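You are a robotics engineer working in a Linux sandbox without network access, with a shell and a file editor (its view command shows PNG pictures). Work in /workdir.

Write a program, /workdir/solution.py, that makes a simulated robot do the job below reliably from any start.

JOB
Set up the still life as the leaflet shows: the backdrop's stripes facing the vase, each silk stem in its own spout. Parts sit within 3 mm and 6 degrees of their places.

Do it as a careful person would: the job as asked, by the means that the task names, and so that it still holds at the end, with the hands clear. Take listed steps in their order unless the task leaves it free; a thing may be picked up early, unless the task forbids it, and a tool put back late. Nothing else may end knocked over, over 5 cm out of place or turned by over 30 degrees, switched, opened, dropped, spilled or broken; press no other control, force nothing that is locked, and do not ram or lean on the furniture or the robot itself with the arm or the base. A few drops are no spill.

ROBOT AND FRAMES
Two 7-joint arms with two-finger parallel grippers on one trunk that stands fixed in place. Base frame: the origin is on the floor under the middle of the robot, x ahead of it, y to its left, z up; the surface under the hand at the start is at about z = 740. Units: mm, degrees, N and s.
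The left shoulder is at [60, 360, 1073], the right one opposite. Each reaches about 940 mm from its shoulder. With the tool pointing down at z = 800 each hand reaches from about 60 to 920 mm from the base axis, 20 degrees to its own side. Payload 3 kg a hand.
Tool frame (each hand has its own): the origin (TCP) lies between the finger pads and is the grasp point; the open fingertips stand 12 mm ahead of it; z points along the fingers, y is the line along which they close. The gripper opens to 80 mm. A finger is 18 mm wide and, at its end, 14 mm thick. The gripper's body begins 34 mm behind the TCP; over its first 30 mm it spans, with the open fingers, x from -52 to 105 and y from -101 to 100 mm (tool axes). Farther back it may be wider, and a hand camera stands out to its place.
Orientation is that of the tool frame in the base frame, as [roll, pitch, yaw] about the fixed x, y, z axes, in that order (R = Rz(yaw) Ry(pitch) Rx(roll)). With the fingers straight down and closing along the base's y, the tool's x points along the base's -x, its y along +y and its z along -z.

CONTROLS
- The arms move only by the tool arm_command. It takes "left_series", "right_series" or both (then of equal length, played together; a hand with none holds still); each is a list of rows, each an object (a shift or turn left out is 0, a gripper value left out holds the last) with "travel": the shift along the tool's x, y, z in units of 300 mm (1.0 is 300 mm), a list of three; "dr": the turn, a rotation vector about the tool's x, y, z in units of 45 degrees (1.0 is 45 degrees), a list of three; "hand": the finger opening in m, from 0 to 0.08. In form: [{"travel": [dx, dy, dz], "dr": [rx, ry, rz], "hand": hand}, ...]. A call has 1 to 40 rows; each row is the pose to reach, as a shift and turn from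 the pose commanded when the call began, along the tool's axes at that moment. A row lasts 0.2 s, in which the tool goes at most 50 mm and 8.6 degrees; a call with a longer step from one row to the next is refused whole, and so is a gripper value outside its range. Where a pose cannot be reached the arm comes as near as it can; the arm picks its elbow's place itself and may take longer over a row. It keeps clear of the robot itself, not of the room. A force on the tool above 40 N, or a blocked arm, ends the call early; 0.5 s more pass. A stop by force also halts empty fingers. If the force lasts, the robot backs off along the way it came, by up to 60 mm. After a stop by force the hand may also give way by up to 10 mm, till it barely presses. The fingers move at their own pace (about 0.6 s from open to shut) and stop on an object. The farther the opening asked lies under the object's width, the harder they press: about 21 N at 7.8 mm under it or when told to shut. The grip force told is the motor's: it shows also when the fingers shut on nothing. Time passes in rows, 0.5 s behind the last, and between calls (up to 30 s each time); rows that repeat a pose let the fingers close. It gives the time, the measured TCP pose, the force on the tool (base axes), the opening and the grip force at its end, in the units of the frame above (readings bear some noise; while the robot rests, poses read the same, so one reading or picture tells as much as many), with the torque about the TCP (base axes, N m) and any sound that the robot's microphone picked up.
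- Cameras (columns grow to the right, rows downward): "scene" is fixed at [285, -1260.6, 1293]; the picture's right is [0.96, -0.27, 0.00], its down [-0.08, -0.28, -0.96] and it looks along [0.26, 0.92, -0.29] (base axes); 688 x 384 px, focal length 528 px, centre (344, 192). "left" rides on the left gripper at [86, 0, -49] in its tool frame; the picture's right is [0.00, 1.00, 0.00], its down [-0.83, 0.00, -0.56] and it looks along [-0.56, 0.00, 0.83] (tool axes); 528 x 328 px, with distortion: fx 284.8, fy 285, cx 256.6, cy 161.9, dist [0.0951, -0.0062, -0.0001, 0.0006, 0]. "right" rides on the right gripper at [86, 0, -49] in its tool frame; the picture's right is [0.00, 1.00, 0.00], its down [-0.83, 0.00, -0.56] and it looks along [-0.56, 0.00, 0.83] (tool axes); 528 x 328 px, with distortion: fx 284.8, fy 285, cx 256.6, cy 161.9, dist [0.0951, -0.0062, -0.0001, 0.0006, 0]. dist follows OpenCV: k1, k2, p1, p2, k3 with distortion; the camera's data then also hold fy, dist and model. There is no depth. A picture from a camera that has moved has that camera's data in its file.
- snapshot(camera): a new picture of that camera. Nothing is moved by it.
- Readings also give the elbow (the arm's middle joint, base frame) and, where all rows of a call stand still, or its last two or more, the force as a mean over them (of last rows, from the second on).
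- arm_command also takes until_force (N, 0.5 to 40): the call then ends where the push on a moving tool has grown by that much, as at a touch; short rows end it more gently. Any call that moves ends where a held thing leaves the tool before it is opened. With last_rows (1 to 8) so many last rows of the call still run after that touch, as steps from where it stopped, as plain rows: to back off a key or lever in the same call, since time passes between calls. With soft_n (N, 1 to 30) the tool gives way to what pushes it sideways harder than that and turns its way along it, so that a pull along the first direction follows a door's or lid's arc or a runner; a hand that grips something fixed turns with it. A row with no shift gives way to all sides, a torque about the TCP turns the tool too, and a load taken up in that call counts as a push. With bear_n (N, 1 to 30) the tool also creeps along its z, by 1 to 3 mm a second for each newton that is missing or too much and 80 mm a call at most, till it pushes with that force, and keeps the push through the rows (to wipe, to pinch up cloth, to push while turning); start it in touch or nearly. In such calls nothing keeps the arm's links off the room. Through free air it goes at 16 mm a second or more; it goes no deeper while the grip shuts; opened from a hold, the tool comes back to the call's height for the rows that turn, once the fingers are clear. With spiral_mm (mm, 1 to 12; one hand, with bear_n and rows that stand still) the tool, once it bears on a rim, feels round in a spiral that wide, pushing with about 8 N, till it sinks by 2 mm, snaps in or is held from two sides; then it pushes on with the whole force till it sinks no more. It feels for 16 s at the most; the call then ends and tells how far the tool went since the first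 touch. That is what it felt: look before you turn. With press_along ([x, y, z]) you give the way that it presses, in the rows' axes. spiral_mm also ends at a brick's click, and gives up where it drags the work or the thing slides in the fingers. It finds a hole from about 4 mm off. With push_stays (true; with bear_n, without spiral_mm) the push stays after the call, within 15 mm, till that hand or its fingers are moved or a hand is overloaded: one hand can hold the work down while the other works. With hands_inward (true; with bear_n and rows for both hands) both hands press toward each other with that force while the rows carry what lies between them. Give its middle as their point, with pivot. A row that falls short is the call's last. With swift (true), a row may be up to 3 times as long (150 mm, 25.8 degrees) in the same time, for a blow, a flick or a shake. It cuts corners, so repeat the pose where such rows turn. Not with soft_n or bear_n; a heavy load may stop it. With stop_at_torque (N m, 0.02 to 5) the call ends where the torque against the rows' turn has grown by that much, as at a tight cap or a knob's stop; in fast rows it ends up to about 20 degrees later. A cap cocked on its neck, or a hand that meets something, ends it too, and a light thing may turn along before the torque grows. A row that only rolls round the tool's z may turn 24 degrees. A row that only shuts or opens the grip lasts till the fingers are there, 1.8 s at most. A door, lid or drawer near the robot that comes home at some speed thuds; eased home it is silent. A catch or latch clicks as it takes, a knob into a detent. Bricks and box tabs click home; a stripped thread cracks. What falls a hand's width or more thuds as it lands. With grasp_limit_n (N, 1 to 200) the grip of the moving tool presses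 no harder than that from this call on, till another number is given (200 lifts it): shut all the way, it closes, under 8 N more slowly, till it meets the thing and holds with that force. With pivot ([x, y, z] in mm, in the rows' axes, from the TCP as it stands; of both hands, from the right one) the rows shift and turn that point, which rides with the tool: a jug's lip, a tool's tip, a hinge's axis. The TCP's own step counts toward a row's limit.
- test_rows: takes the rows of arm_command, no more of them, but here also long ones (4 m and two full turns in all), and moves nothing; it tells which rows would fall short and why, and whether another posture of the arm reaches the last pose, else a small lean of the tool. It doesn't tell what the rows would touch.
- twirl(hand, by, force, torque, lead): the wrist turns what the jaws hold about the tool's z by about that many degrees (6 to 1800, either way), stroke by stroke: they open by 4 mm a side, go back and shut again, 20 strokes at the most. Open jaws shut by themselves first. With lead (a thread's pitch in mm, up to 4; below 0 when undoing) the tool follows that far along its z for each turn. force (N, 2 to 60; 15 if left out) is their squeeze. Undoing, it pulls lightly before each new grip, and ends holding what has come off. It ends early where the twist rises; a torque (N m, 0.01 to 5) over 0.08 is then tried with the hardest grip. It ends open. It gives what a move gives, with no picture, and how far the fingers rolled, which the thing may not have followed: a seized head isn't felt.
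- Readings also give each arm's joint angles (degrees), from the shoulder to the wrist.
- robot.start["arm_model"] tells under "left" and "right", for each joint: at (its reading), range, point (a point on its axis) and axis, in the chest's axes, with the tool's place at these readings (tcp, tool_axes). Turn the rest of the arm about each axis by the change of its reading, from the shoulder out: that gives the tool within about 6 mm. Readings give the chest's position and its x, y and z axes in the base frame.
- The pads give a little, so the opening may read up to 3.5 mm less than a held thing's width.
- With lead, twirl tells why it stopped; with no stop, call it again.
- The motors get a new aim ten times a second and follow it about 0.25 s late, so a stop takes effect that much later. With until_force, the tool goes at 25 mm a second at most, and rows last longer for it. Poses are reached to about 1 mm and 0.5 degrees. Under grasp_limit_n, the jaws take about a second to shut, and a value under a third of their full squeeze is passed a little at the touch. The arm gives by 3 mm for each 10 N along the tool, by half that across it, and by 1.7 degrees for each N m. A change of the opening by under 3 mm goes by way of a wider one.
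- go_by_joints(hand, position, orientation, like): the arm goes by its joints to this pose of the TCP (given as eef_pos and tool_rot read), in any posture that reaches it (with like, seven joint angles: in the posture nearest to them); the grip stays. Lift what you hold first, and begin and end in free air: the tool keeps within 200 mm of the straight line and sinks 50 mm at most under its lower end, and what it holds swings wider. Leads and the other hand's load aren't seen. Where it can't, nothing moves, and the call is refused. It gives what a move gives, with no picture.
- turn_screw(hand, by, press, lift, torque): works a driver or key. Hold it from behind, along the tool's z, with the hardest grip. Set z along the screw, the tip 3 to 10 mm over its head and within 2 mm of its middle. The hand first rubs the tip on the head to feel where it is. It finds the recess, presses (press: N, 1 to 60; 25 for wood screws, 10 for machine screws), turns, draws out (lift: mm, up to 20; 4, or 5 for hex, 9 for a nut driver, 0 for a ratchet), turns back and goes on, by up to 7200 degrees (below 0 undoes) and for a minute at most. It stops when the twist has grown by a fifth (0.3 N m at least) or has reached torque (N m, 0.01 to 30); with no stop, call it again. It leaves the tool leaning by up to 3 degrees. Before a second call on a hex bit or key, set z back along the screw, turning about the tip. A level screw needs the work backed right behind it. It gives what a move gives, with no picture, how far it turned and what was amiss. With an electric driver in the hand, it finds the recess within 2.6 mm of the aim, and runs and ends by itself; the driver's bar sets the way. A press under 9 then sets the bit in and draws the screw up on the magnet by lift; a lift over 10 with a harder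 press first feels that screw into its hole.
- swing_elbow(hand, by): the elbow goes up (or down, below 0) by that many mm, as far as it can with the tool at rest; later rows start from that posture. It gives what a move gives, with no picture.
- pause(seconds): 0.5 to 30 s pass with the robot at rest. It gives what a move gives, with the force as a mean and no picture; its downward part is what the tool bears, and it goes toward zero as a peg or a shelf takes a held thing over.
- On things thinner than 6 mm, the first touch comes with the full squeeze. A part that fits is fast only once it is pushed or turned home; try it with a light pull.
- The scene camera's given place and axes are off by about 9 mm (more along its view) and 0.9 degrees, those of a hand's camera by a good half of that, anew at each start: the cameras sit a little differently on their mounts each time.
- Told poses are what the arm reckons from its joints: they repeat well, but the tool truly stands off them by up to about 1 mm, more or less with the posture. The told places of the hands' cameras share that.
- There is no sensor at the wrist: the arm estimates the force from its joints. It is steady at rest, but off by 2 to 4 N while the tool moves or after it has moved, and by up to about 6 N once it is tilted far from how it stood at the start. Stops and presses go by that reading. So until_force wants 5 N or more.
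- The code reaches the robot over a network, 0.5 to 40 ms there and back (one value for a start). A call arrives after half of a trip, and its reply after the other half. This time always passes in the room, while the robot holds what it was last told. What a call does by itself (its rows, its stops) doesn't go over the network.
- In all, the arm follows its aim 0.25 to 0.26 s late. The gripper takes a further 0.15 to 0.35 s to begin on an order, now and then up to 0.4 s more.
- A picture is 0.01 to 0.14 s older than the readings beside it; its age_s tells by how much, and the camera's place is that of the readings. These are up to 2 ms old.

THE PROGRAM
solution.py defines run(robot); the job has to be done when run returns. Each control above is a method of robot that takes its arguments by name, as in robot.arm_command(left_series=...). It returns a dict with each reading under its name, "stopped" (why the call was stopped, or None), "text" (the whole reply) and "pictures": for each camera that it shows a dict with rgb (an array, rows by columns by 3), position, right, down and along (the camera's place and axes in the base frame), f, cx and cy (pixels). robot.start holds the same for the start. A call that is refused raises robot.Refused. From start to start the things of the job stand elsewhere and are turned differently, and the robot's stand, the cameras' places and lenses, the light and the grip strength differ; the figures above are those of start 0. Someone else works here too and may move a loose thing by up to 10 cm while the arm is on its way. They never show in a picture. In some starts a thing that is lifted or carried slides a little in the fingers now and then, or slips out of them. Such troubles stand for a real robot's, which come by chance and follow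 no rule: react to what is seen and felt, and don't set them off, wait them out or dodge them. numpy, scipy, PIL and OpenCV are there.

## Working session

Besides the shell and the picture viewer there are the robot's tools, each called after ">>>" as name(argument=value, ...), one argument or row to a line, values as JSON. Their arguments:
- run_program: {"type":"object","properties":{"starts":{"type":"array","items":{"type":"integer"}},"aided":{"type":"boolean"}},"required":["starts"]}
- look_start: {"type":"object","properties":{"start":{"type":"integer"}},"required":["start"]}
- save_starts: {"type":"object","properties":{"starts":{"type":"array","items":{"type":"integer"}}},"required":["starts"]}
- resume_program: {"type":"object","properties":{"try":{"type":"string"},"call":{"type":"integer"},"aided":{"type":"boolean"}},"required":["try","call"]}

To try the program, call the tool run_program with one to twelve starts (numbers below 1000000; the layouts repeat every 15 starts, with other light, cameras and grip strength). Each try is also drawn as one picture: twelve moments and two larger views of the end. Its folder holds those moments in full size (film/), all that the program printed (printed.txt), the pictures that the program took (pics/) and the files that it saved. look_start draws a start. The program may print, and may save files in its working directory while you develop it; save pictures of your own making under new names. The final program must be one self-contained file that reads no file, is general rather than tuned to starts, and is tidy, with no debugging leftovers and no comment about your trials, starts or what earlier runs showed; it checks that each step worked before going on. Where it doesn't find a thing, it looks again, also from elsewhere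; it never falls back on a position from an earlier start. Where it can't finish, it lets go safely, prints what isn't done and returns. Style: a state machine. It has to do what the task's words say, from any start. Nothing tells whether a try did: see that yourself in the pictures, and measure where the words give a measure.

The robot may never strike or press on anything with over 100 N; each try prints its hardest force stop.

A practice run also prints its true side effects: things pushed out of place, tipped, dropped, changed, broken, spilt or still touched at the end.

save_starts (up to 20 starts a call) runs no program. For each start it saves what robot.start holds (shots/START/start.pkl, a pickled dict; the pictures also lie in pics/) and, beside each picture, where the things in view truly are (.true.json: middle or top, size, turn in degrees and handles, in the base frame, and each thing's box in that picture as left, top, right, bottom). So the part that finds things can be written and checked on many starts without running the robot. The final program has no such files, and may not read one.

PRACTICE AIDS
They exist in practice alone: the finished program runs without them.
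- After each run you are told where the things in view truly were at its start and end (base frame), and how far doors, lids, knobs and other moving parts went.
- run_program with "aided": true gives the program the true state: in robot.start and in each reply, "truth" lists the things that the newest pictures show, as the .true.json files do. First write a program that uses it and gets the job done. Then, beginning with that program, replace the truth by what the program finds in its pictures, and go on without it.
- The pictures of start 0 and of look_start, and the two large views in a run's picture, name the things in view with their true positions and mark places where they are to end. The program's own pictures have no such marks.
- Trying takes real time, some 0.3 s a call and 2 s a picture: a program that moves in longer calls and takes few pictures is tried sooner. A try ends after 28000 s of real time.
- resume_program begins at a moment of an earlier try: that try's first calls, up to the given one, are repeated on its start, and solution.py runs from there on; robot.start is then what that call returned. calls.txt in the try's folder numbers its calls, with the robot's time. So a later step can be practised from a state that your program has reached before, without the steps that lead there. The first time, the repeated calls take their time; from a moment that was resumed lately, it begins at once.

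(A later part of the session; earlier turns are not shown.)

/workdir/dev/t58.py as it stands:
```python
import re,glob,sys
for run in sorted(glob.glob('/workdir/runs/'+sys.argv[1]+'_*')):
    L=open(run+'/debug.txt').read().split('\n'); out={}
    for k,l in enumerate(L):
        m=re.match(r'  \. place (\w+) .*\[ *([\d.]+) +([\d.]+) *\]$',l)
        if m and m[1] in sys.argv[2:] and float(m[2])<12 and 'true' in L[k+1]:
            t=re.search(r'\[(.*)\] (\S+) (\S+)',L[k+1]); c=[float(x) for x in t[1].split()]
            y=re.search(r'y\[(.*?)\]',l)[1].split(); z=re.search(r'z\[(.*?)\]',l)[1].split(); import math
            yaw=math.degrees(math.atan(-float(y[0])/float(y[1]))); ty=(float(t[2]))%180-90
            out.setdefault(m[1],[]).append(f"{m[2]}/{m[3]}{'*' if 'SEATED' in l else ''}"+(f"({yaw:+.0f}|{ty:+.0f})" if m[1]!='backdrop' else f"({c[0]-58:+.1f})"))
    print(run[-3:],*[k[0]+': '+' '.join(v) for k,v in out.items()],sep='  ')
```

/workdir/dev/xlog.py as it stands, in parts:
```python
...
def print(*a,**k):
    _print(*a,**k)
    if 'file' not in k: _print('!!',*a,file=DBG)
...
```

```bash
cd /workdir/dev; cat > t67.py <<'E'
import re,glob,sys
for run in sys.argv[1:]:
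    txt=open(glob.glob(f'/workdir/runs/03*_start{run}/debug.txt')[0]).read(); S=re.split(r'\n(?=[a-z_]+ #)',txt)
    for k,s in enumerate(S):
        w=s.split()
        if w[0]=='insert' and w[5] not in('backdrop','vase','lid') and s.count('TOUCH')>1:
            print('=====',run,S[k-2].split('\n')[0][:120]); 
            for l in S[k-1].split('\n')[1:]:
                if 'MOVED' not in l: print(re.sub(r' y\[.*','',l)[4:150])
            print(s.split('\n')[0])
E
python3 t67.py 289 300 327 369 313 416
```

```text
===== 289 carry #460 t705 r758 cpu58 poppy left seat c239 o11 hold[-7.  -0.  71.7] z[ 1.   -0.    0.02]
view 110 right az70 el10 eye [-128. -317.  195.]
view 111 right az50 el10 eye [-219. -264.  198.]
view 112 left az-13 el-33 eye [-73. -26. 142.]
fit#114 lid v[110, 111, 112] sh0.74 met[94, 106, 0] d[-0.1 -0.4 -0. ] r[ 0.  -0.   0.2] [-21.4  -1.8  80.5] z[ 0. -0.  1.]
fit#115 poppy v[110, 111] sh0.62 met[50, 32] d[1.3 0.5 0.3] r[-0.2  0.9  0. ] [-19.7 -34.1 154.2] z[ 0.01 -0.31  0.95]
fit#116 poppy v[110, 111] sh0.61 met[50, 30] d[0.3 0.7 0. ] r[ 0.3 -0.2  0. ] [-19.3 -33.4 154.5] z[ 0.01 -0.31  0.95]
#471 cmd left rows10 op4.0 F[0.0, -1.7, 1.4]   
view 113 right az50 el10 eye [-219. -264.  198.]
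view 114 left az-13 el-34 eye [-75. -20. 117.]
fit#117 lid v[113, 114] sh0.65 met[50, 12] d[ 0.  0. -0.] r[-0.  0.  0.] [-21.4  -1.8  80.5] z[ 0. -0.  1.]
fit#118 poppy v[113, 110] sh0.59 met[24, 50] d[ 0.3  0.6 -0.1] r[ 0.2 -0.1 -0. ] [-21.3 -26.7 130.2] z[-0.   -0.31  0.95]
fit#119 poppy v[113, 110] sh0.59 met[25, 50] d[0.2 0.5 2.4] r[ 0.3 -0.1 -0. ] [-21.  -26.2 130.4] z[-0.   -0.31  0.95]
insert #473 t719 r778 cpu60 poppy left seat c239 o11 hold[-9.8 -1.6 71.6] z[ 1.   -0.    0.03]
===== 300 carry #488 t742 r821 cpu56 fern left seat c97 o11 hold[-1.2  2.5 65.8] z[ 0.52 -0.75 -0.41]
view 112 right az30 el10 eye [-192.  -49.  171.]
view 113 right az70 el38 eye [ -88. -129.  289.]
view 114 left az-71 el26 eye [-33. 164. 276.]
fit#134 lid v[112, 113, 114] sh0.68 met[142, 69, 6] d[-0.3  0.6 -0. ] r[-0.  -0.  -0.7] [-22.1  -1.   80.5] z[0. 0. 1.]
fit#135 fern v[112, 113] sh0.55 met[107, 42] d[-2.9 -0.  -0.6] r[ 1.1  1.8 -2.5] [-23.9  60.1 145.3] z[0.04 0.57 0.82]
fit#136 fern v[112, 113] sh0.54 met[108, 39] d[-0.3 -0.2  0.8] r[-0.1  0.2  0.1] [-24.2  59.9 145.4] z[0.04 0.57 0.82]
fit#137 rod v[112, 113] sh0.56 met[32, 34] d[-0.1 -0.1 -0.3] r[ 0.4  0.  -0. ] [-24.4  59.7 145.2] z[0.04 0.56 0.82]
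#501 cmd left rows10 op4.1 F[-4.1, 2.3, -2.7]   
view 115 right az70 el38 eye [ -88. -129.  289.]
view 116 left az-70 el24 eye [-34. 153. 254.]
fit#138 lid v[115, 116] sh0.66 met[73, 19] d[-0.  0. -0.] r[-0. -0. -0.] [-22.1  -1.   80.5] z[0. 0. 1.]
fit#139 fern v[115, 112] sh0.59 met[60, 112] d[0.2 0.1 0.4] r[-0.5  0.1 -1.1] [-21.1  46.6 125.9] z[0.02 0.59 0.81]
fit#140 fern v[115, 112] sh0.59 met[59, 113] d[0.  0.  1.6] r[ 0.  -0.  -0.1] [-21.1  46.6 125.8] z[0.02 0.59 0.81]
fit#141 rod v[115, 112] sh0.61 met[42, 32] d[-0.   0.1 -0.2] r[ 0.4  0.1 -0. ] [-21.1  46.6 125.6] z[0.02 0.58 0.81]
insert #503 t761 r857 cpu58 fern left seat c97 o11 hold[-0.6  4.3 66.5] z[ 0.54 -0.76 -0.37]
===== 327 carry #534 t797 r810 cpu54 poppy left seat c169 o11 hold[ 0.5 -1.  64.2] z[ 0.98 -0.   -0.19]
view 127 right az51 el10 eye [-214. -248.  200.]
view 128 right az81 el10 eye [ -69. -262.  190.]
view 129 left az-14 el-19 eye [-77. -23. 149.]
fit#106 lid v[127, 128, 129] sh0.73 met[100, 110, 0] d[-0.1 -0.3  0. ] r[ 0.  -0.  -0.3] [-21.6  -0.2  80.5] z[0. 0. 1.]
fit#107 poppy v[127, 128] sh0.55 met[35, 56] d[0.7 1.7 1. ] r[0.9 4.4 0. ] [-20.8 -31.6 155.7] z[ 0.07 -0.33  0.94]
fit#108 poppy v[127, 128] sh0.56 met[33, 59] d[-0.2  0.2  0.8] r[0.1 0.1 0. ] [-20.9 -31.5 155.7] z[ 0.07 -0.33  0.94]
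#545 cmd left rows10 op3.9 F[-4.7, 1.1, 1.0]   
view 130 right az81 el10 eye [ -69. -262.  190.]
view 131 left az-15 el-24 eye [-77. -16. 119.]
fit#109 lid v[130, 131] sh0.80 met[108, 29] d[ 0.  0. -0.] r[0. 0. 0.] [-21.6  -0.2  80.5] z[0. 0. 1.]
fit#110 poppy v[130, 127] sh0.60 met[66, 33] d[ 0.4  0.6 -0. ] r[ 0.2 -0.1  0. ] [-21.2 -25.3 130.7] z[-0.01 -0.31  0.95]
fit#111 poppy v[130, 127] sh0.62 met[67, 33] d[0.1 0.2 0.5] r[ 0.1 -0.   0. ] [-21.1 -25.1 130.4] z[-0.01 -0.31  0.95]
insert #547 t813 r836 cpu56 poppy left seat c169 o11 hold[-5.3 -2.2 63.3] z[ 0.99 -0.01 -0.12]
===== 369 carry #325 t481 r508 cpu37 rose left seat c209 o11 hold[-5.1  0.9 74.2] z[ 0.98  0.   -0.18]
view 75 right az60 el10 eye [-145. -209.  187.]
view 76 right az20 el10 eye [-300. -100.  197.]
view 77 left az-13 el-24 eye [-81.  12. 160.]
fit#71 lid v[75, 76, 77] sh0.81 met[128, 169, 0] d[-0.5 -0.2  0. ] r[ 0.  -0.  -0.3] [-21.   -1.3  80.5] z[0. 0. 1.]
fit#72 rose v[75, 76] sh0.48 met[40, 32] d[ 0.3 -0.8 -0.7] r[0.8 0.5 0. ] [-19.9  -1.8 155.8] z[ 0.   -0.01  1.  ]
fit#73 rose v[75, 76] sh0.48 met[40, 33] d[ 0.   0.  -0.7] r[ 0.1 -0.   0. ] [-19.9  -1.8 155.8] z[ 0.   -0.02  1.  ]
#336 cmd left rows10 op3.8 F[1.4, 2.0, 3.0]   
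view 78 right az20 el10 eye [-300. -100.  197.]
view 79 left az-12 el-24 eye [-82.  12. 136.]
fit#74 lid v[78, 79] sh0.76 met[148, 0] d[-0. -0.  0.] r[-0. -0.  0.] [-21.   -1.3  80.5] z[0. 0. 1.]
fit#75 rose v[78, 75] sh0.54 met[40, 40] d[-0.1 -0.4 -0.2] r[ 0.1 -0.   0. ] [-21.   -1.4 131.7] z[-0.  0.  1.]
fit#76 rose v[78, 75] sh0.50 met[34, 40] d[-0.  -0.1 -0.7] r[-0.1  0.   0. ] [-21.1  -1.5 131.8] z[0. 0. 1.]
insert #338 t497 r536 cpu39 rose left seat c209 o11 hold[-5.8  3.3 75. ] z[ 0.98 -0.   -0.17]
===== 313 carry #351 t515 r536 cpu43 poppy left seat c184 o11 hold[-1.9 -0.5 74.9] z[ 0.98 -0.   -0.17]
view 87 right az70 el10 eye [-117. -302.  186.]
view 88 right az50 el10 eye [-211. -247.  189.]
view 89 left az-2 el-25 eye [-88. -43. 156.]
fit#108 lid v[89] sh0.00 met[0] d[0. 0. 0.] r[ 0.  0. -0.] [-21.5  -1.1  80.5] z[0. 0. 1.]
fit#109 lid v[87, 88, 89] sh0.68 met[102, 91, 0] d[-0.3 -0.4 -0. ] r[ 0.  -0.   0.9] [-21.9  -1.5  80.5] z[0. 0. 1.]
fit#110 poppy v[87, 88] sh0.52 met[19, 31] d[2.4 0.5 2.5] r[0.7 1.2 0. ] [-18.8 -34.1 156.4] z[ 0.03 -0.32  0.95]
fit#111 poppy v[87, 88] sh0.49 met[19, 29] d[0.2 0.5 2.4] r[ 0.3 -0.  -0. ] [-18.6 -33.7 156.5] z[ 0.03 -0.32  0.95]
#362 cmd left rows10 op3.7 F[0.1, -1.2, 2.4]   
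view 90 right az50 el10 eye [-211. -247.  189.]
view 91 left az-1 el-26 eye [-90. -37. 128.]
fit#112 lid v[91] sh0.00 met[1] d[0. 0. 0.] r[0. 0. 0.] [-21.9  -1.5  80.5] z[0. 0. 1.]
fit#113 lid v[90, 91] sh0.61 met[96, 4] d[-0.  0. -0.] r[ 0. -0.  0.] [-21.9  -1.5  80.5] z[0. 0. 1.]
fit#114 poppy v[90, 87] sh0.41 met[19, 16] d[ 1.9  0.8 -2.5] r[-0.7  0.3 -0. ] [-19.7 -24.9 128.2] z[ 0.01 -0.3   0.95]
fit#115 poppy v[90, 87] sh0.40 met[19, 16] d[0.3 0.3 0.7] r[-0.1  0.2 -0. ] [-19.5 -24.5 128.2] z[ 0.01 -0.3   0.95]
#365 cmd left rows5 op3.7 F[0.3, -0.9, 0.6]   
view 92 right az50 el10 eye [-211. -247.  189.]
view 93 left az-2 el-27 eye [-92. -39. 129.]
fit#116 lid v[93] sh0.00 met[0] d[0. 0. 0.] r[0. 0. 0.] [-21.9  -1.5  80.5] z[0. 0. 1.]
fit#117 lid v[92, 93] sh0.59 met[95, 0] d[-0. -0.  0.] r[ 0. -0.  0.] [-21.9  -1.5  80.5] z[0. 0. 1.]
fit#118 poppy v[92, 87] sh0.40 met[20, 16] d[ 0.2  0.4 -0.1] r[-0.1  0.1 -0. ] [-21.1 -26.8 129.9] z[ 0.01 -0.3   0.95]
fit#119 poppy v[92, 87] sh0.40 met[20, 16] d[ 0.   0.1 -0. ] r[-0.  0. -0.] [-21.1 -26.7 129.9] z[ 0.01 -0.3   0.95]
insert #367 t531 r557 cpu45 poppy left seat c184 o11 hold[-9.4 -2.9 74.9] z[ 0.99 -0.   -0.14]
===== 416 carry #431 t644 r1004 cpu50 sprig right seat c141 o11 hold[-1.3 -2.7 65.2] z[ 0.39  0.83 -0.4 ]
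view 105 left az-19 el10 eye [-201.   11.  164.]
view 106 left az-71 el22 eye [-82. 112. 211.]
view 107 right az76 el24 eye [ -24. -169.  268.]
fit#130 lid v[105, 106, 107] sh0.70 met[137, 88, 3] d[0.6 0.2 0. ] r[ 0. -0.  0.] [-20.4  -1.2  80.5] z[0. 0. 1.]
fit#131 sprig v[105, 106] sh0.64 met[126, 60] d[-0.4  0.6  1.3] r[-0.6  0.2 -0.8] [-20.3 -64.  146. ] z[ 0.01 -0.58  0.81]
fit#132 sprig v[105, 106] sh0.64 met[125, 60] d[-0.   0.1  0.8] r[ 0.  0. -0.] [-20.4 -63.9 146. ] z[ 0.01 -0.58  0.81]
fit#133 rod v[105, 106] sh0.64 met[34, 43] d[-0.1  0.1  0. ] r[-0.1  0.1  0. ] [-20.4 -63.9 146.1] z[ 0.01 -0.58  0.81]
#446 cmd right rows10 op4.2 F[-2.1, -1.0, 2.3]   
view 108 left az-71 el22 eye [-82. 112. 211.]
view 109 right az76 el24 eye [ -24. -154.  246.]
fit#134 lid v[108, 109] sh0.69 met[88, 10] d[0. 0. 0.] r[0. 0. 0.] [-20.4  -1.2  80.5] z[0. 0. 1.]
fit#135 sprig v[108, 105] sh0.67 met[75, 121] d[-0.2  0.1 -0.2] r[ 0.2 -0.1 -1. ] [-20.8 -47.9 124.8] z[ 0.01 -0.59  0.81]
fit#136 sprig v[108, 105] sh0.69 met[79, 123] d[-0.  0. -0.] r[ 0.   0.  -0.3] [-20.9 -47.8 124.8] z[ 0.01 -0.59  0.81]
fit#137 rod v[108, 105] sh0.68 met[48, 34] d[ 0.1 -0.   0.1] r[-0.2  0.2  0. ] [-20.8 -48.  124.9] z[ 0.01 -0.59  0.81]
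insert #448 t669 r1035 cpu53 sprig right seat c141 o11 hold[-1.  -4.3 63.9] z[ 0.39  0.83 -0.39]
```

```bash
cd /workdir/dev; cat > t68.py <<'E'
import re,glob,sys
for run in sorted(glob.glob('/workdir/runs/'+sys.argv[1]+'_*/debug.txt')):
    txt=open(run).read(); S=re.split(r'\n(?=[a-z_]+ #)',txt); name=None; line=''
    for k,s in enumerate(S):
        w=s.split()
        if w[0]=='inspect_part': name=w[5]
        if name in('fern','sprig') and w[0] in('grasp','leave'):
            ys=re.findall(r'T\[.*?\] yaw(\S+) B\[.*?\] yaw(\S+)',s); f=lambda a:int(float(a)%180-90)
            if w[0]=='grasp': line+=f' | {name[0]} g'+' '.join(f'{f(a):+d}/{f(b):+d}' for a,b in ys[1:])
            else: line+=' L'+' '.join(f'{f(a):+d}' for a,b in ys)+f' b{f(ys[0][1]):+d}'
    print(run[23:26],line)
E
python3 t68.py '03[58]'; python3 t58.py 038 sprig fern
```

```text
300  | s g+0/+1 +0/+1 +0/+1 L-2 -2 -2 b+0 | f g+0/-1 +0/-1 +0/-1 L+1 +2 +2 b-1
301  | s g+0/+1 +2/+1 +2/+1 L+0 +0 +0 b+0 | f g+0/-1 +2/-1 +2/+0 L-2 -2 -2 b-1
302  | s g+0/+2 -1/+2 -1/+2 L-4 -4 -4 b-1 | f g+0/-2 +1/-2 +1/-2 L+2 +2 +2 b-2
303  | s g+0/+3 +0/+3 +0/+2 | s g-10/-9 -10/-9 -10/-10 L-11 -11 -11 b+2 | f g+0/-1 +0/-1 +0/+0 L+6 +7 +7 b+2 | s g-11/-8 -10/-8 L+0 +0 +0 b+2
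305  | s g+0/+2 -1/+2 -1/+2 L-2 -2 -2 b+1 | f g+0/-1 +0/-1 +0/-1 L+1 +1 +1 b+1
306  | s g+0/+2 +0/+2 -1/+2 L+1 +1 +1 b+1 | f g+0/+0 +0/+0 +0/-1 L+3 +3 +3 b+0
307  | s g-3/-2 -3/-2 -4/-2 | s g-59/-59 -59/-59 -59/-59 L+14 +14 +14 b+3 | f g+0/-1 +0/-1 +0/-1 L+5 +5 +5 b+3 | s g+18/+15 +18/+15 L+7 +7 +7 b+4
308  | s g+0/+2 +0/+2 +0/+2 L-2 -2 -2 b+0 | f g+0/-1 +0/-1 +1/-1 L+3 +3 +3 b-1
310  | s g+0/+2 +0/+2 -1/+1 L+3 +5 +6 b+1 | f g+0/-1 +0/-1 +0/-1 L+2 +2 +2 b+1
311  | s g+0/+2 +0/+2 +0/+2 L-2 -2 -2 b+1 | f g+0/-1 +0/-1 +1/-1 L+3 +3 +3 b+1
313  | s g+0/+1 +0/+1 +0/+2 L+3 +3 +3 b+1 | f g+0/-1 +1/-1 +1/-1 L+3 +4 +4 b+1
314  | s g+0/+2 +0/+2 -1/+2 L+2 +4 +2 b+0 | f g+0/+0 +0/+0 +0/+0 L-1 -1 -1 b-1
407  | s g+0/+2 +0/+2 +0/+2 L-3 -2 -2 b+0 | f g+0/-1 +1/-1 +1/-1 L+3 +3 +3 b+0
408  | s g+0/+2 +0/+2 +0/+2 L+0 +0 +0 b+2 | f g+0/-1 +0/+0 +0/-1 L+2 +2 +2 b+1
410  | s g+0/+2 +0/+2 -1/+1 L-3 -3 -3 b+0 | f g+0/-1 +0/-1 +0/-1 L+2 +2 +2 b+0
412  | s g-3/-1 -3/-1 -3/-1 | s g-9/-9 -9/-9 -9/-9 L-11 -10 -10 b+2 | s g-10/-12 -9/-12 L+5 +5 +5 b+2 | f g+0/-2 +0/-2 +0/-1 L+3 +3 +3 b+1 | s g+8/+4 +8/+3 L+6 +8 +8 b+2
413  | s g+0/+2 +0/+2 +0/+2 L-2 -2 -2 b+1 | f g+0/+0 +0/+0 +0/+0 L+1 +0 +0 b+1
414  | f g+0/+1 +0/+1 +0/+1 | s g+0/+2 +0/+2 +0/+2 L-7 -7 -7 b+1 | s g-7/-6 -7/-6 L-1 -1 -1 b+1 | f g+77/+77 +77/+77 +77/+77 L+3 +4 +4 b+0
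416  | s g+0/+2 +0/+2 +0/+2 L-2 -2 -2 b+0 | f g+0/-1 +1/-1 +2/-1 L+8 +8 +8 b+1
417  | f g+0/+2 +0/+2 +0/+1 | s g+0/+2 +0/+2 +0/+2 L-3 -3 -3 b+0
418  | s g+0/+2 +2/+2 +2/+2 | s g-13/-13 -13/-13 -13/-13 L-7 -5 -5 b+2 | f g+0/-1 +1/-1 +1/-1 L+0 -39 -39 b+2
419  | s g+0/+1 +0/+1 +0/+1 L-1 -1 -1 b+1 | f g+0/-1 +0/-1 +0/-1 L+3 +4 +4 b+0
429  | f g+0/+1 +0/+1 +0/+1 | s g+0/+2 -1/+2 -1/+1 L-3 -3 -3 b+1 | f g+75/+75 +75/+75 +75/+75 L+4 +4 +4 b+1
432  | s g+0/+2 +0/+2 -1/+1 L+0 +0 +0 b+2 | f g+0/-1 +0/-2 +0/-1 L+1 -1 -1 b+1
407  s: 1.8/3.8*(-0|-2) 1.9/4.3*(-1|-3)  f: 1.9/4.4*(+2|+3)
408  s: 1.9/4.1*(+3|+0)  f: 1.3/4.*(+1|+2) 1.8/4.1*(+1|+2)
410  s: 1.9/4.1*(-1|-3)  f: 1./3.7*(+1|+2)
412  s: 2.1/9.1(-8|-10) 2.3/8.2(+11|+8)  f: 1.6/4.1*(+1|+3)
413  s: 1.9/4.5*(-1|-2) 2.2/4.5*(-1|-2)  f: 1.9/4.6*(-2|+0) 1.9/4.4*(-1|+0)
414  s: 2.5/7.4(-7|-7) 1.9/4.3*(+2|-1)  f: 2.1/4.9*(+4|+4)
416  s: 2.8/4.7*(-2|-2) 2.6/4.7*(-0|-3)  f: 2./6.*(+7|+8)
417  s: 2.5/4.1*(+1|-3)
418  s: 1.7/5.1*(-2|-5)
419  s: 2.3/4.4*(+1|-1)  f: 2.2/4.6*(+3|+4)
429  s: 1.8/4.5*(-1|-3)  f: 1.8/4.6*(+4|+4)
432  s: 1.7/4.*(+1|+0) 2.3/4.6*(+3|+2)  f: 1.8/4.8*(-2|-1)
```

```bash
cd /workdir/dev; ls; wc -l src/*.py; cat build.sh
```

```text
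ba.py
base.py
build.sh
dv.py
ed.py
final_036.py
kin.py
layouts.pkl
lg
lq
mont.py
ov.py
pl.py
src
src_old3
src_old4
src_old5
src_old6
src_old7
t1.py
t10.py
t11.py
t12.py
t13.py
t14.py
t15.py
t16.py
t2.py
t20.py
t21.py
t22.py
t23.py
t24.py
t25.py
t26.py
t27.py
t28.py
t29.py
t3.py
t30.py
t31.py
t32.py
t33.py
t34.py
t35.py
t36.py
t37.py
t38.py
t39.py
t4.py
t40.py
t41.py
t42.py
t43.py
t44.py
t5.py
t50.py
t51.py
t52.py
t53.py
t54.py
t55.py
t56.py
t57.py
t58.py
t59.py
t6.py
t60.py
t61.py
t62.py
t63.py
t64.py
t65.py
t66.py
t67.py
t68.py
t7.py
t8.py
t9.py
vis.py
vv.py
x1.py
x10.py
x11.py
x12.py
x13.py
x2.py
x3.py
x4.py
x5.py
x6.py
x7.py
x8.py
x9.py
xbase.py
xlog.py
   109 src/a_head.py
   433 src/b_arm.py
   321 src/c_view.py
   343 src/d_parts.py
   188 src/e_find.py
   256 src/f_bench.py
   228 src/g_plan.py
   434 src/h_job.py
  2312 total
#!/bin/bash
# build.sh [extra file]: concatenates the sources into solution.py
cd /workdir/dev; if [ -n "$1" ]; then cat src/[a-y]_*.py "$@" > ../solution.py; else cat src/*.py > ../solution.py; fi; python3 -m py_compile ../solution.py; wc -l ../solution.py
```

```bash
cd /workdir/dev; cat src/f_bench.py
```

```text
# ---------------------------------------------------------------- the bench and the ways of looking at it

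def sight_line(azimuth, elevation):
    return turn(Z, azimuth) @ turn(Y, elevation) @ X


def eye_pose(target, distance, azimuth, elevation, roll=0):
    """The tool pose from which the hand's camera looks at a point."""
    sight = sight_line(azimuth, elevation)
    return pose(target - distance * sight, axes(sight, turn(Z, azimuth) @ Y) @ turn(Z, roll)) @ inv(CAMERA)


class Bench:
    """What is known of the table and the things on it."""

    # Where to look from for an overall view: hand, point in the stage's frame, azimuth, elevation.
    ROUND = [("left", (70, 340, 0), -30, 85), ("left", (-60, 400, 0), -60, 68), ("left", (-70, 290, 0), 10, 55),
             ("left", (-160, 130, 0), -15, 66), ("left", (140, 170, 0), -15, 75), ("right", (150, 20, 0), 25, 72),
             ("right", (60, -260, 0), 30, 70), ("right", (-120, -280, 0), 10, 62), ("right", (-130, -20, 0), 0, 62)]

    def __init__(self, robot):
        self.readings = {k: v for k, v in robot.start.items() if k != "pictures"}
        self.arms = {name: Arm(robot, name, self.readings) for name in HANDS}
        self.stage = self.leaflet = None
        self.places = {}
        self.leeway = dict.fromkeys(PARTS, 1.0)
        self.searching = True
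        self.eyes, self.shunned = [], []
        self.random = np.random.default_rng(1)

    def other(self, arm):
        return self.arms[HANDS[1 - HANDS.index(arm.name)]]

    def nearest_arm(self, point):
        return self.arms["left" if point[1] > 0 else "right"]

    def base_of(self, name):
        """The pose of what a part belongs on: level, at its due height and turned the way of the stage."""
        base = PARTS[name].base
        if base == "stage":
            return self.stage
        T, seat = self.places[base], self.seat_of(base)
        return pose((*T[:2, 3], seat[2, 3]), axes(Z, T[:3, 0] * np.sign(T[:3, 0] @ seat[:3, 0])))

    def seat_of(self, name):
        """Where a part belongs, or None while what is to bear it is not in place."""
        if PARTS[name].base == "stage" or self.is_seated(PARTS[name].base):
            return self.base_of(name) @ PARTS[name].seat
        return None

    def is_seated(self, name):
        return (self.misfit(name) < self.leeway[name] * np.array(PARTS[name].tolerance)).all()

    def misfit(self, name):
        seat = self.seat_of(name)
        return np.full(2, np.inf) if seat is None or name not in self.places else PARTS[name].misfit(self.places[name], seat)

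    def is_sunk(self, name):
        """Whether its lower end sticks in a hole or a slot."""
        T = self.places[name]
        return T[2, 2] > 0.6 and self.space(without=name).distance(apply(T, line(2 * Z, 26 * Z, 4))).min() < -1.5

    def shape_of(self, name):
        """The looks of a part with its lower end hidden, if it is."""
        return PARTS[name].sunk_shape if self.is_sunk(name) else None

    def furniture(self):
        if self.stage is None:
            return [ROBOT_BASE, block(np.eye(4), (300, -2000, 0), (2000, 2000, 1015)),
                    block(np.eye(4), (1000, -2000, 0), (2000, 2000, 2500))]
        leaflet = self.stage @ pose((135, -255, TABLE_LEVEL)) if self.leaflet is None else self.leaflet
        half = 260 if self.leaflet is None else 214
        return [ROBOT_BASE, block(leaflet @ LEAFLET_LEAN, (-3, -half, 0), (200, half, 332)),
                *(block(self.stage, *box) for box in ROOM + ON_TABLE)]

    def space(self, arm=None, without=None):
        """The room, the parts at their places and, for one arm, the other arm."""
        blocks = self.furniture()
        if self.stage is not None and self.searching:
            blocks.append(block(self.stage, (-300, -500, 0), (400, 500, 145)))
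            if "backdrop" not in self.places:
                blocks.append(block(self.stage @ HOLDER, (-15, -230, 0), (15, 230, 252)))
        for name, T in self.places.items():
            if name != without:
                blocks += PARTS[name].blocks(T)
        return Space(blocks, NOTHING if arm is None else self.other(arm).body())

    def look(self, arm):
        blocks = []
        if self.stage is not None:
            blocks = [block(self.stage, *box) for box in ON_TABLE]
            if "backdrop" in self.places:
                blocks.append(block(self.places["backdrop"], (-1.5, -130, 0), (1.5, 130, 250)))
        other = self.other(arm)
        return arm.look(blocks, other.body(hand=hand_balls(other.opening)))

    def clear_of_stems(self, views, name):
        """The views without what the stems cover, but for this one."""
        spheres = [PARTS[other].balls_at(T) for other, T in self.places.items() if other in STEMS and other != name]
        return [view.behind(np.concatenate([NOTHING, *spheres])) for view in views]

    def go(self, arm, poses, costs, space=None):
        """Goes to the handiest of some tool poses, if there is one that it can get to."""
        space = self.space(arm) if space is None else space
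        poses = np.array(poses)
        room = space.hand_room(poses, arm.hand)
        costs = np.array(costs, float) + 0.5 * np.maximum(0, 50 - room)
        guess = costs + [0.02 * d + 0.15 * a for d, a in (gap(arm.T, T) for T in poses)]
        found = []
        for k in np.argsort(guess):
            if not np.isfinite(costs[k]) or len(found) >= 6 and guess[k] > min(found)[0] - 15 or len(found) >= 14:
                break
            way = arm.posture([poses[k]], space, margin=20) if room[k] > 25 else None
            if way:
                found.append((way[1] + costs[k], k, way[0][0]))
        for _, k, q in sorted(found)[:5]:
            route = arm.route(q, space)
            if route:
                with contextlib.suppress(Barred):
                    arm.travel(route, poses[k])
                    return True
        return False

    def park(self, arm):
        side = 1 if arm.name == "left" else -1
        rest = [pose((x, side * y, z), TOOL_DOWN) for x, y, z in ((340, 560, 1170), (380, 620, 1220), (300, 500, 1250))]
        if min(gap(arm.T, T)[0] for T in rest) > 20 and not self.go(arm, rest, (0, 20, 20)):
            raise Trouble(f"the {arm.name} arm cannot get out of the way")

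    def glance(self, arm, target, distance, azimuth, elevation):
        """A picture from about this direction, in a list that is empty if there is no way to take it."""
        self.park(self.other(arm))
        changes = list(itertools.product((0, 60), (0, -20, 20), (0, 10, -15), (0, -35, 35)))
        poses = [eye_pose(target, distance + d, azimuth + a, elevation + e, r) for d, a, e, r in changes]
        return [self.look(arm)] if self.go(arm, poses, np.abs(changes) @ [0.3, 1, 1.5, 0.5]) else []

    def pictures(self, arm, targets, ways, costs, count, along=None, space=None, landmarks=None):
        """Pictures of some points from the best of some ways of looking, from directions that differ well.

        along: the direction of a stem, round which the directions are to differ.
        landmarks: further points that should be in the pictures, clear of the fingers.
        """
        target, other, views = np.mean(targets, axis=0), self.other(arm), []
        poses = np.array([eye_pose(target, *way) for way in ways])
        eyes, sights = (poses @ CAMERA)[:, :3, 3], (poses @ CAMERA)[:, :3, 2]
        hidden = Space(self.space().blocks, other.body(hand=hand_balls(other.opening))).hidden(eyes, targets)
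        costs = np.where(hidden < 0.6, costs + 150 * hidden, np.inf)
        costs += 60 * sum(norm(eyes - eye) < 70 for eye in self.shunned)
        if along is not None:
            costs += 120 * (sights @ along) ** 2
        if landmarks is not None:
            x, y, z = np.moveaxis((landmarks - eyes[:, None]) @ (poses @ CAMERA)[:, :3, :3], -1, 0)
            costs += 60 * np.mean((abs(y) > 0.54 * z) | (y > 0.28 * z) & (abs(x) < 0.4 * z), axis=1)
        while len(views) < count and self.go(arm, poses, costs, space):
            views.append(self.look(arm))
            self.eyes.append(views[-1].eye)
            last = views[-1].T[:3, 2]
            apart = angle(sights, last) if along is None else angle(np.cross(sights, along), np.cross(last, along))
            apart = np.minimum(apart, 180 - apart)
            costs = np.where(apart > 15, costs + 4 * np.maximum(0, 45 - apart), np.inf)
        return views

    def look_round(self, arm, targets, distance, count=2, along=None, facing=None):
        """Pictures from above and from the sides, with the other arm out of the way. facing: the side to be seen."""
        self.park(self.other(arm))
        ways = np.array(list(itertools.product((0, 70, 140), range(-125, 126, 25), (20, 40, 60, 75, 88), (0, -50, 50))))
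        costs = abs(ways - [0, 0, 50, 0]) @ [0.3, 0, 0.4, 0.1]
        if facing is not None:
            costs += 300 * np.maximum(0, 0.6 + np.array([sight_line(a, e) for _, a, e, _ in ways]) @ facing)
        return self.pictures(arm, targets, ways + [distance, 0, 0, 0], costs, count, along)

    def watch(self, arm, targets, distance, elevation, widest, **options):
        """Pictures of the stage from the front and from this arm's side."""
        side = 1 if arm.name == "right" else -1
        ways = np.array(list(itertools.product((0, 45, 100), range(-20, widest + 1, 10), (0, 12, 28), range(-135, 181, 45))))
        costs = abs(ways - [0, 45, 0, 0]) @ [0.35, 0.15, 0.7, 0]
        return self.pictures(arm, targets, (ways + [distance, 0, elevation, 0]) * [1, side, 1, 1], costs, 2, **options)

    def watch_seat(self, arm, name, seat, space=None):
        part, options = PARTS[name], {}
        if name in STEMS:
            options = {"along": seat[:3, 2], "landmarks": apply(self.base_of(name), lattice((0, -45, 8), (0, 45, 42), 34))}
        return self.watch(arm, apply(seat, part.foot), *part.watching, space=space, **options)

    def inspect(self, name, arm):
        """Measures a part anew from close by; returns the views, or none if it was not there."""
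        part, T = PARTS[name], self.places[name]
        if name in STEMS:
            targets = apply(T, line(6 * Z, part.bare * Z, 12))
            targets = targets[Space(self.space(without=name).blocks).distance(targets) > 0.5]
            views = self.look_round(arm, targets, 190, along=T[:3, 2])
        elif name == "backdrop":
            views = self.look_round(arm, apply(T, lattice((-4, -90, 130), (-4, 90, 240), 90)), 280, facing=-T[:3, 0])
        else:
            views = self.look_round(arm, apply(T, oval(20, 42, 1.9 * part.middle[2], 6)), 190)
        views = self.clear_of_stems(views, name)
        T = refit(part, T, views, 3, self.shape_of(name)) if len(views) > 1 else None
        if T is None:
            return []
        self.places[name] = T
        return views

    def find_stage(self):
        for name, y, azimuth in (("right", -50, 15), ("left", 50, -15), ("right", -200, 0), ("left", 250, 0)):
            for view in self.glance(self.arms[name], np.array([680, y, STAGE_HEIGHT]), 480, azimuth, 62):
                self.stage = find_stage(view)
            if self.stage is not None:
                return
        raise Trouble("the stage is not to be seen")

    def calibrate(self, arm):
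        """Finds how the camera sits on this hand, and the stage's place, from views all round the stage."""
        side, views = 1 if arm.name == "right" else -1, []
        for azimuth, elevation in ((0, 56), (65, 48), (90, 86), (-45, 52), (-80, 88)):
            views += self.glance(arm, self.stage[:3, 3], 310, side * azimuth, elevation)
        top = apply(self.stage, lattice((-65, -125, 0), (40, 125, 0), 12))
        white = np.concatenate([colours[seen] for colours, seen in (view.sample(view.raw, top) for view in views)])
        white = np.median(white / white.mean(1, keepdims=True).clip(1), axis=0)
        for view in views:
            view.white, view.channels = white.astype(np.float32), {}
        self.stage, share, mount = fit(STAGE, self.stage, views, (10, 10, 0.15, 0.02, 0.02, 2), (12, 8, 5, 3, 2, 2, 2),
                                       wobble=0.25, mount=(5, 5, 5, 0.6, 0.6, 0.6))
        if share < 0.45 or len(views) < 3:
            raise Trouble(f"the {arm.name} camera does not make out the stage")
        arm.mount, arm.white = arm.mount @ mount, white
        return views

    def overview(self, scatter):
        """Pictures of the whole table, from places that are scattered by so much."""
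        views = []
        for name, point, azimuth, elevation in self.ROUND:
            x, y, a, e = self.random.uniform(-scatter, scatter, 4)
            target = apply(self.stage, np.add(point, (2 * x, 2 * y, 0)))
            views += self.glance(self.arms[name], target, 400, azimuth + a, min(elevation + e / 2, 88))
        return views

    def identify(self, names, views):
        """Enters the places of those of these parts that the views show."""
        if self.leaflet is None:
            self.leaflet = find_leaflet(views, self.stage)
        for name in names:
            if name == "backdrop":
                T = find_backdrop(views, self.stage)
                for view in views * (T is not None):
                    view.cover([block(T, (-1.5, -130, 0), (1.5, 130, 250))])
            elif name not in STEMS:
                T = find_solid(name, views, self.stage, Space(self.furniture()), self.seat_of(name))
            if name not in STEMS and T is not None:
                self.places[name] = T
        for _ in range(2):
            stems = [name for name in names if name in STEMS and name not in self.places]
            if stems:
                seats = {name: self.seat_of(name) for name in stems}
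                self.places.update(find_stems(stems, views, self.stage, self.places, seats))
```

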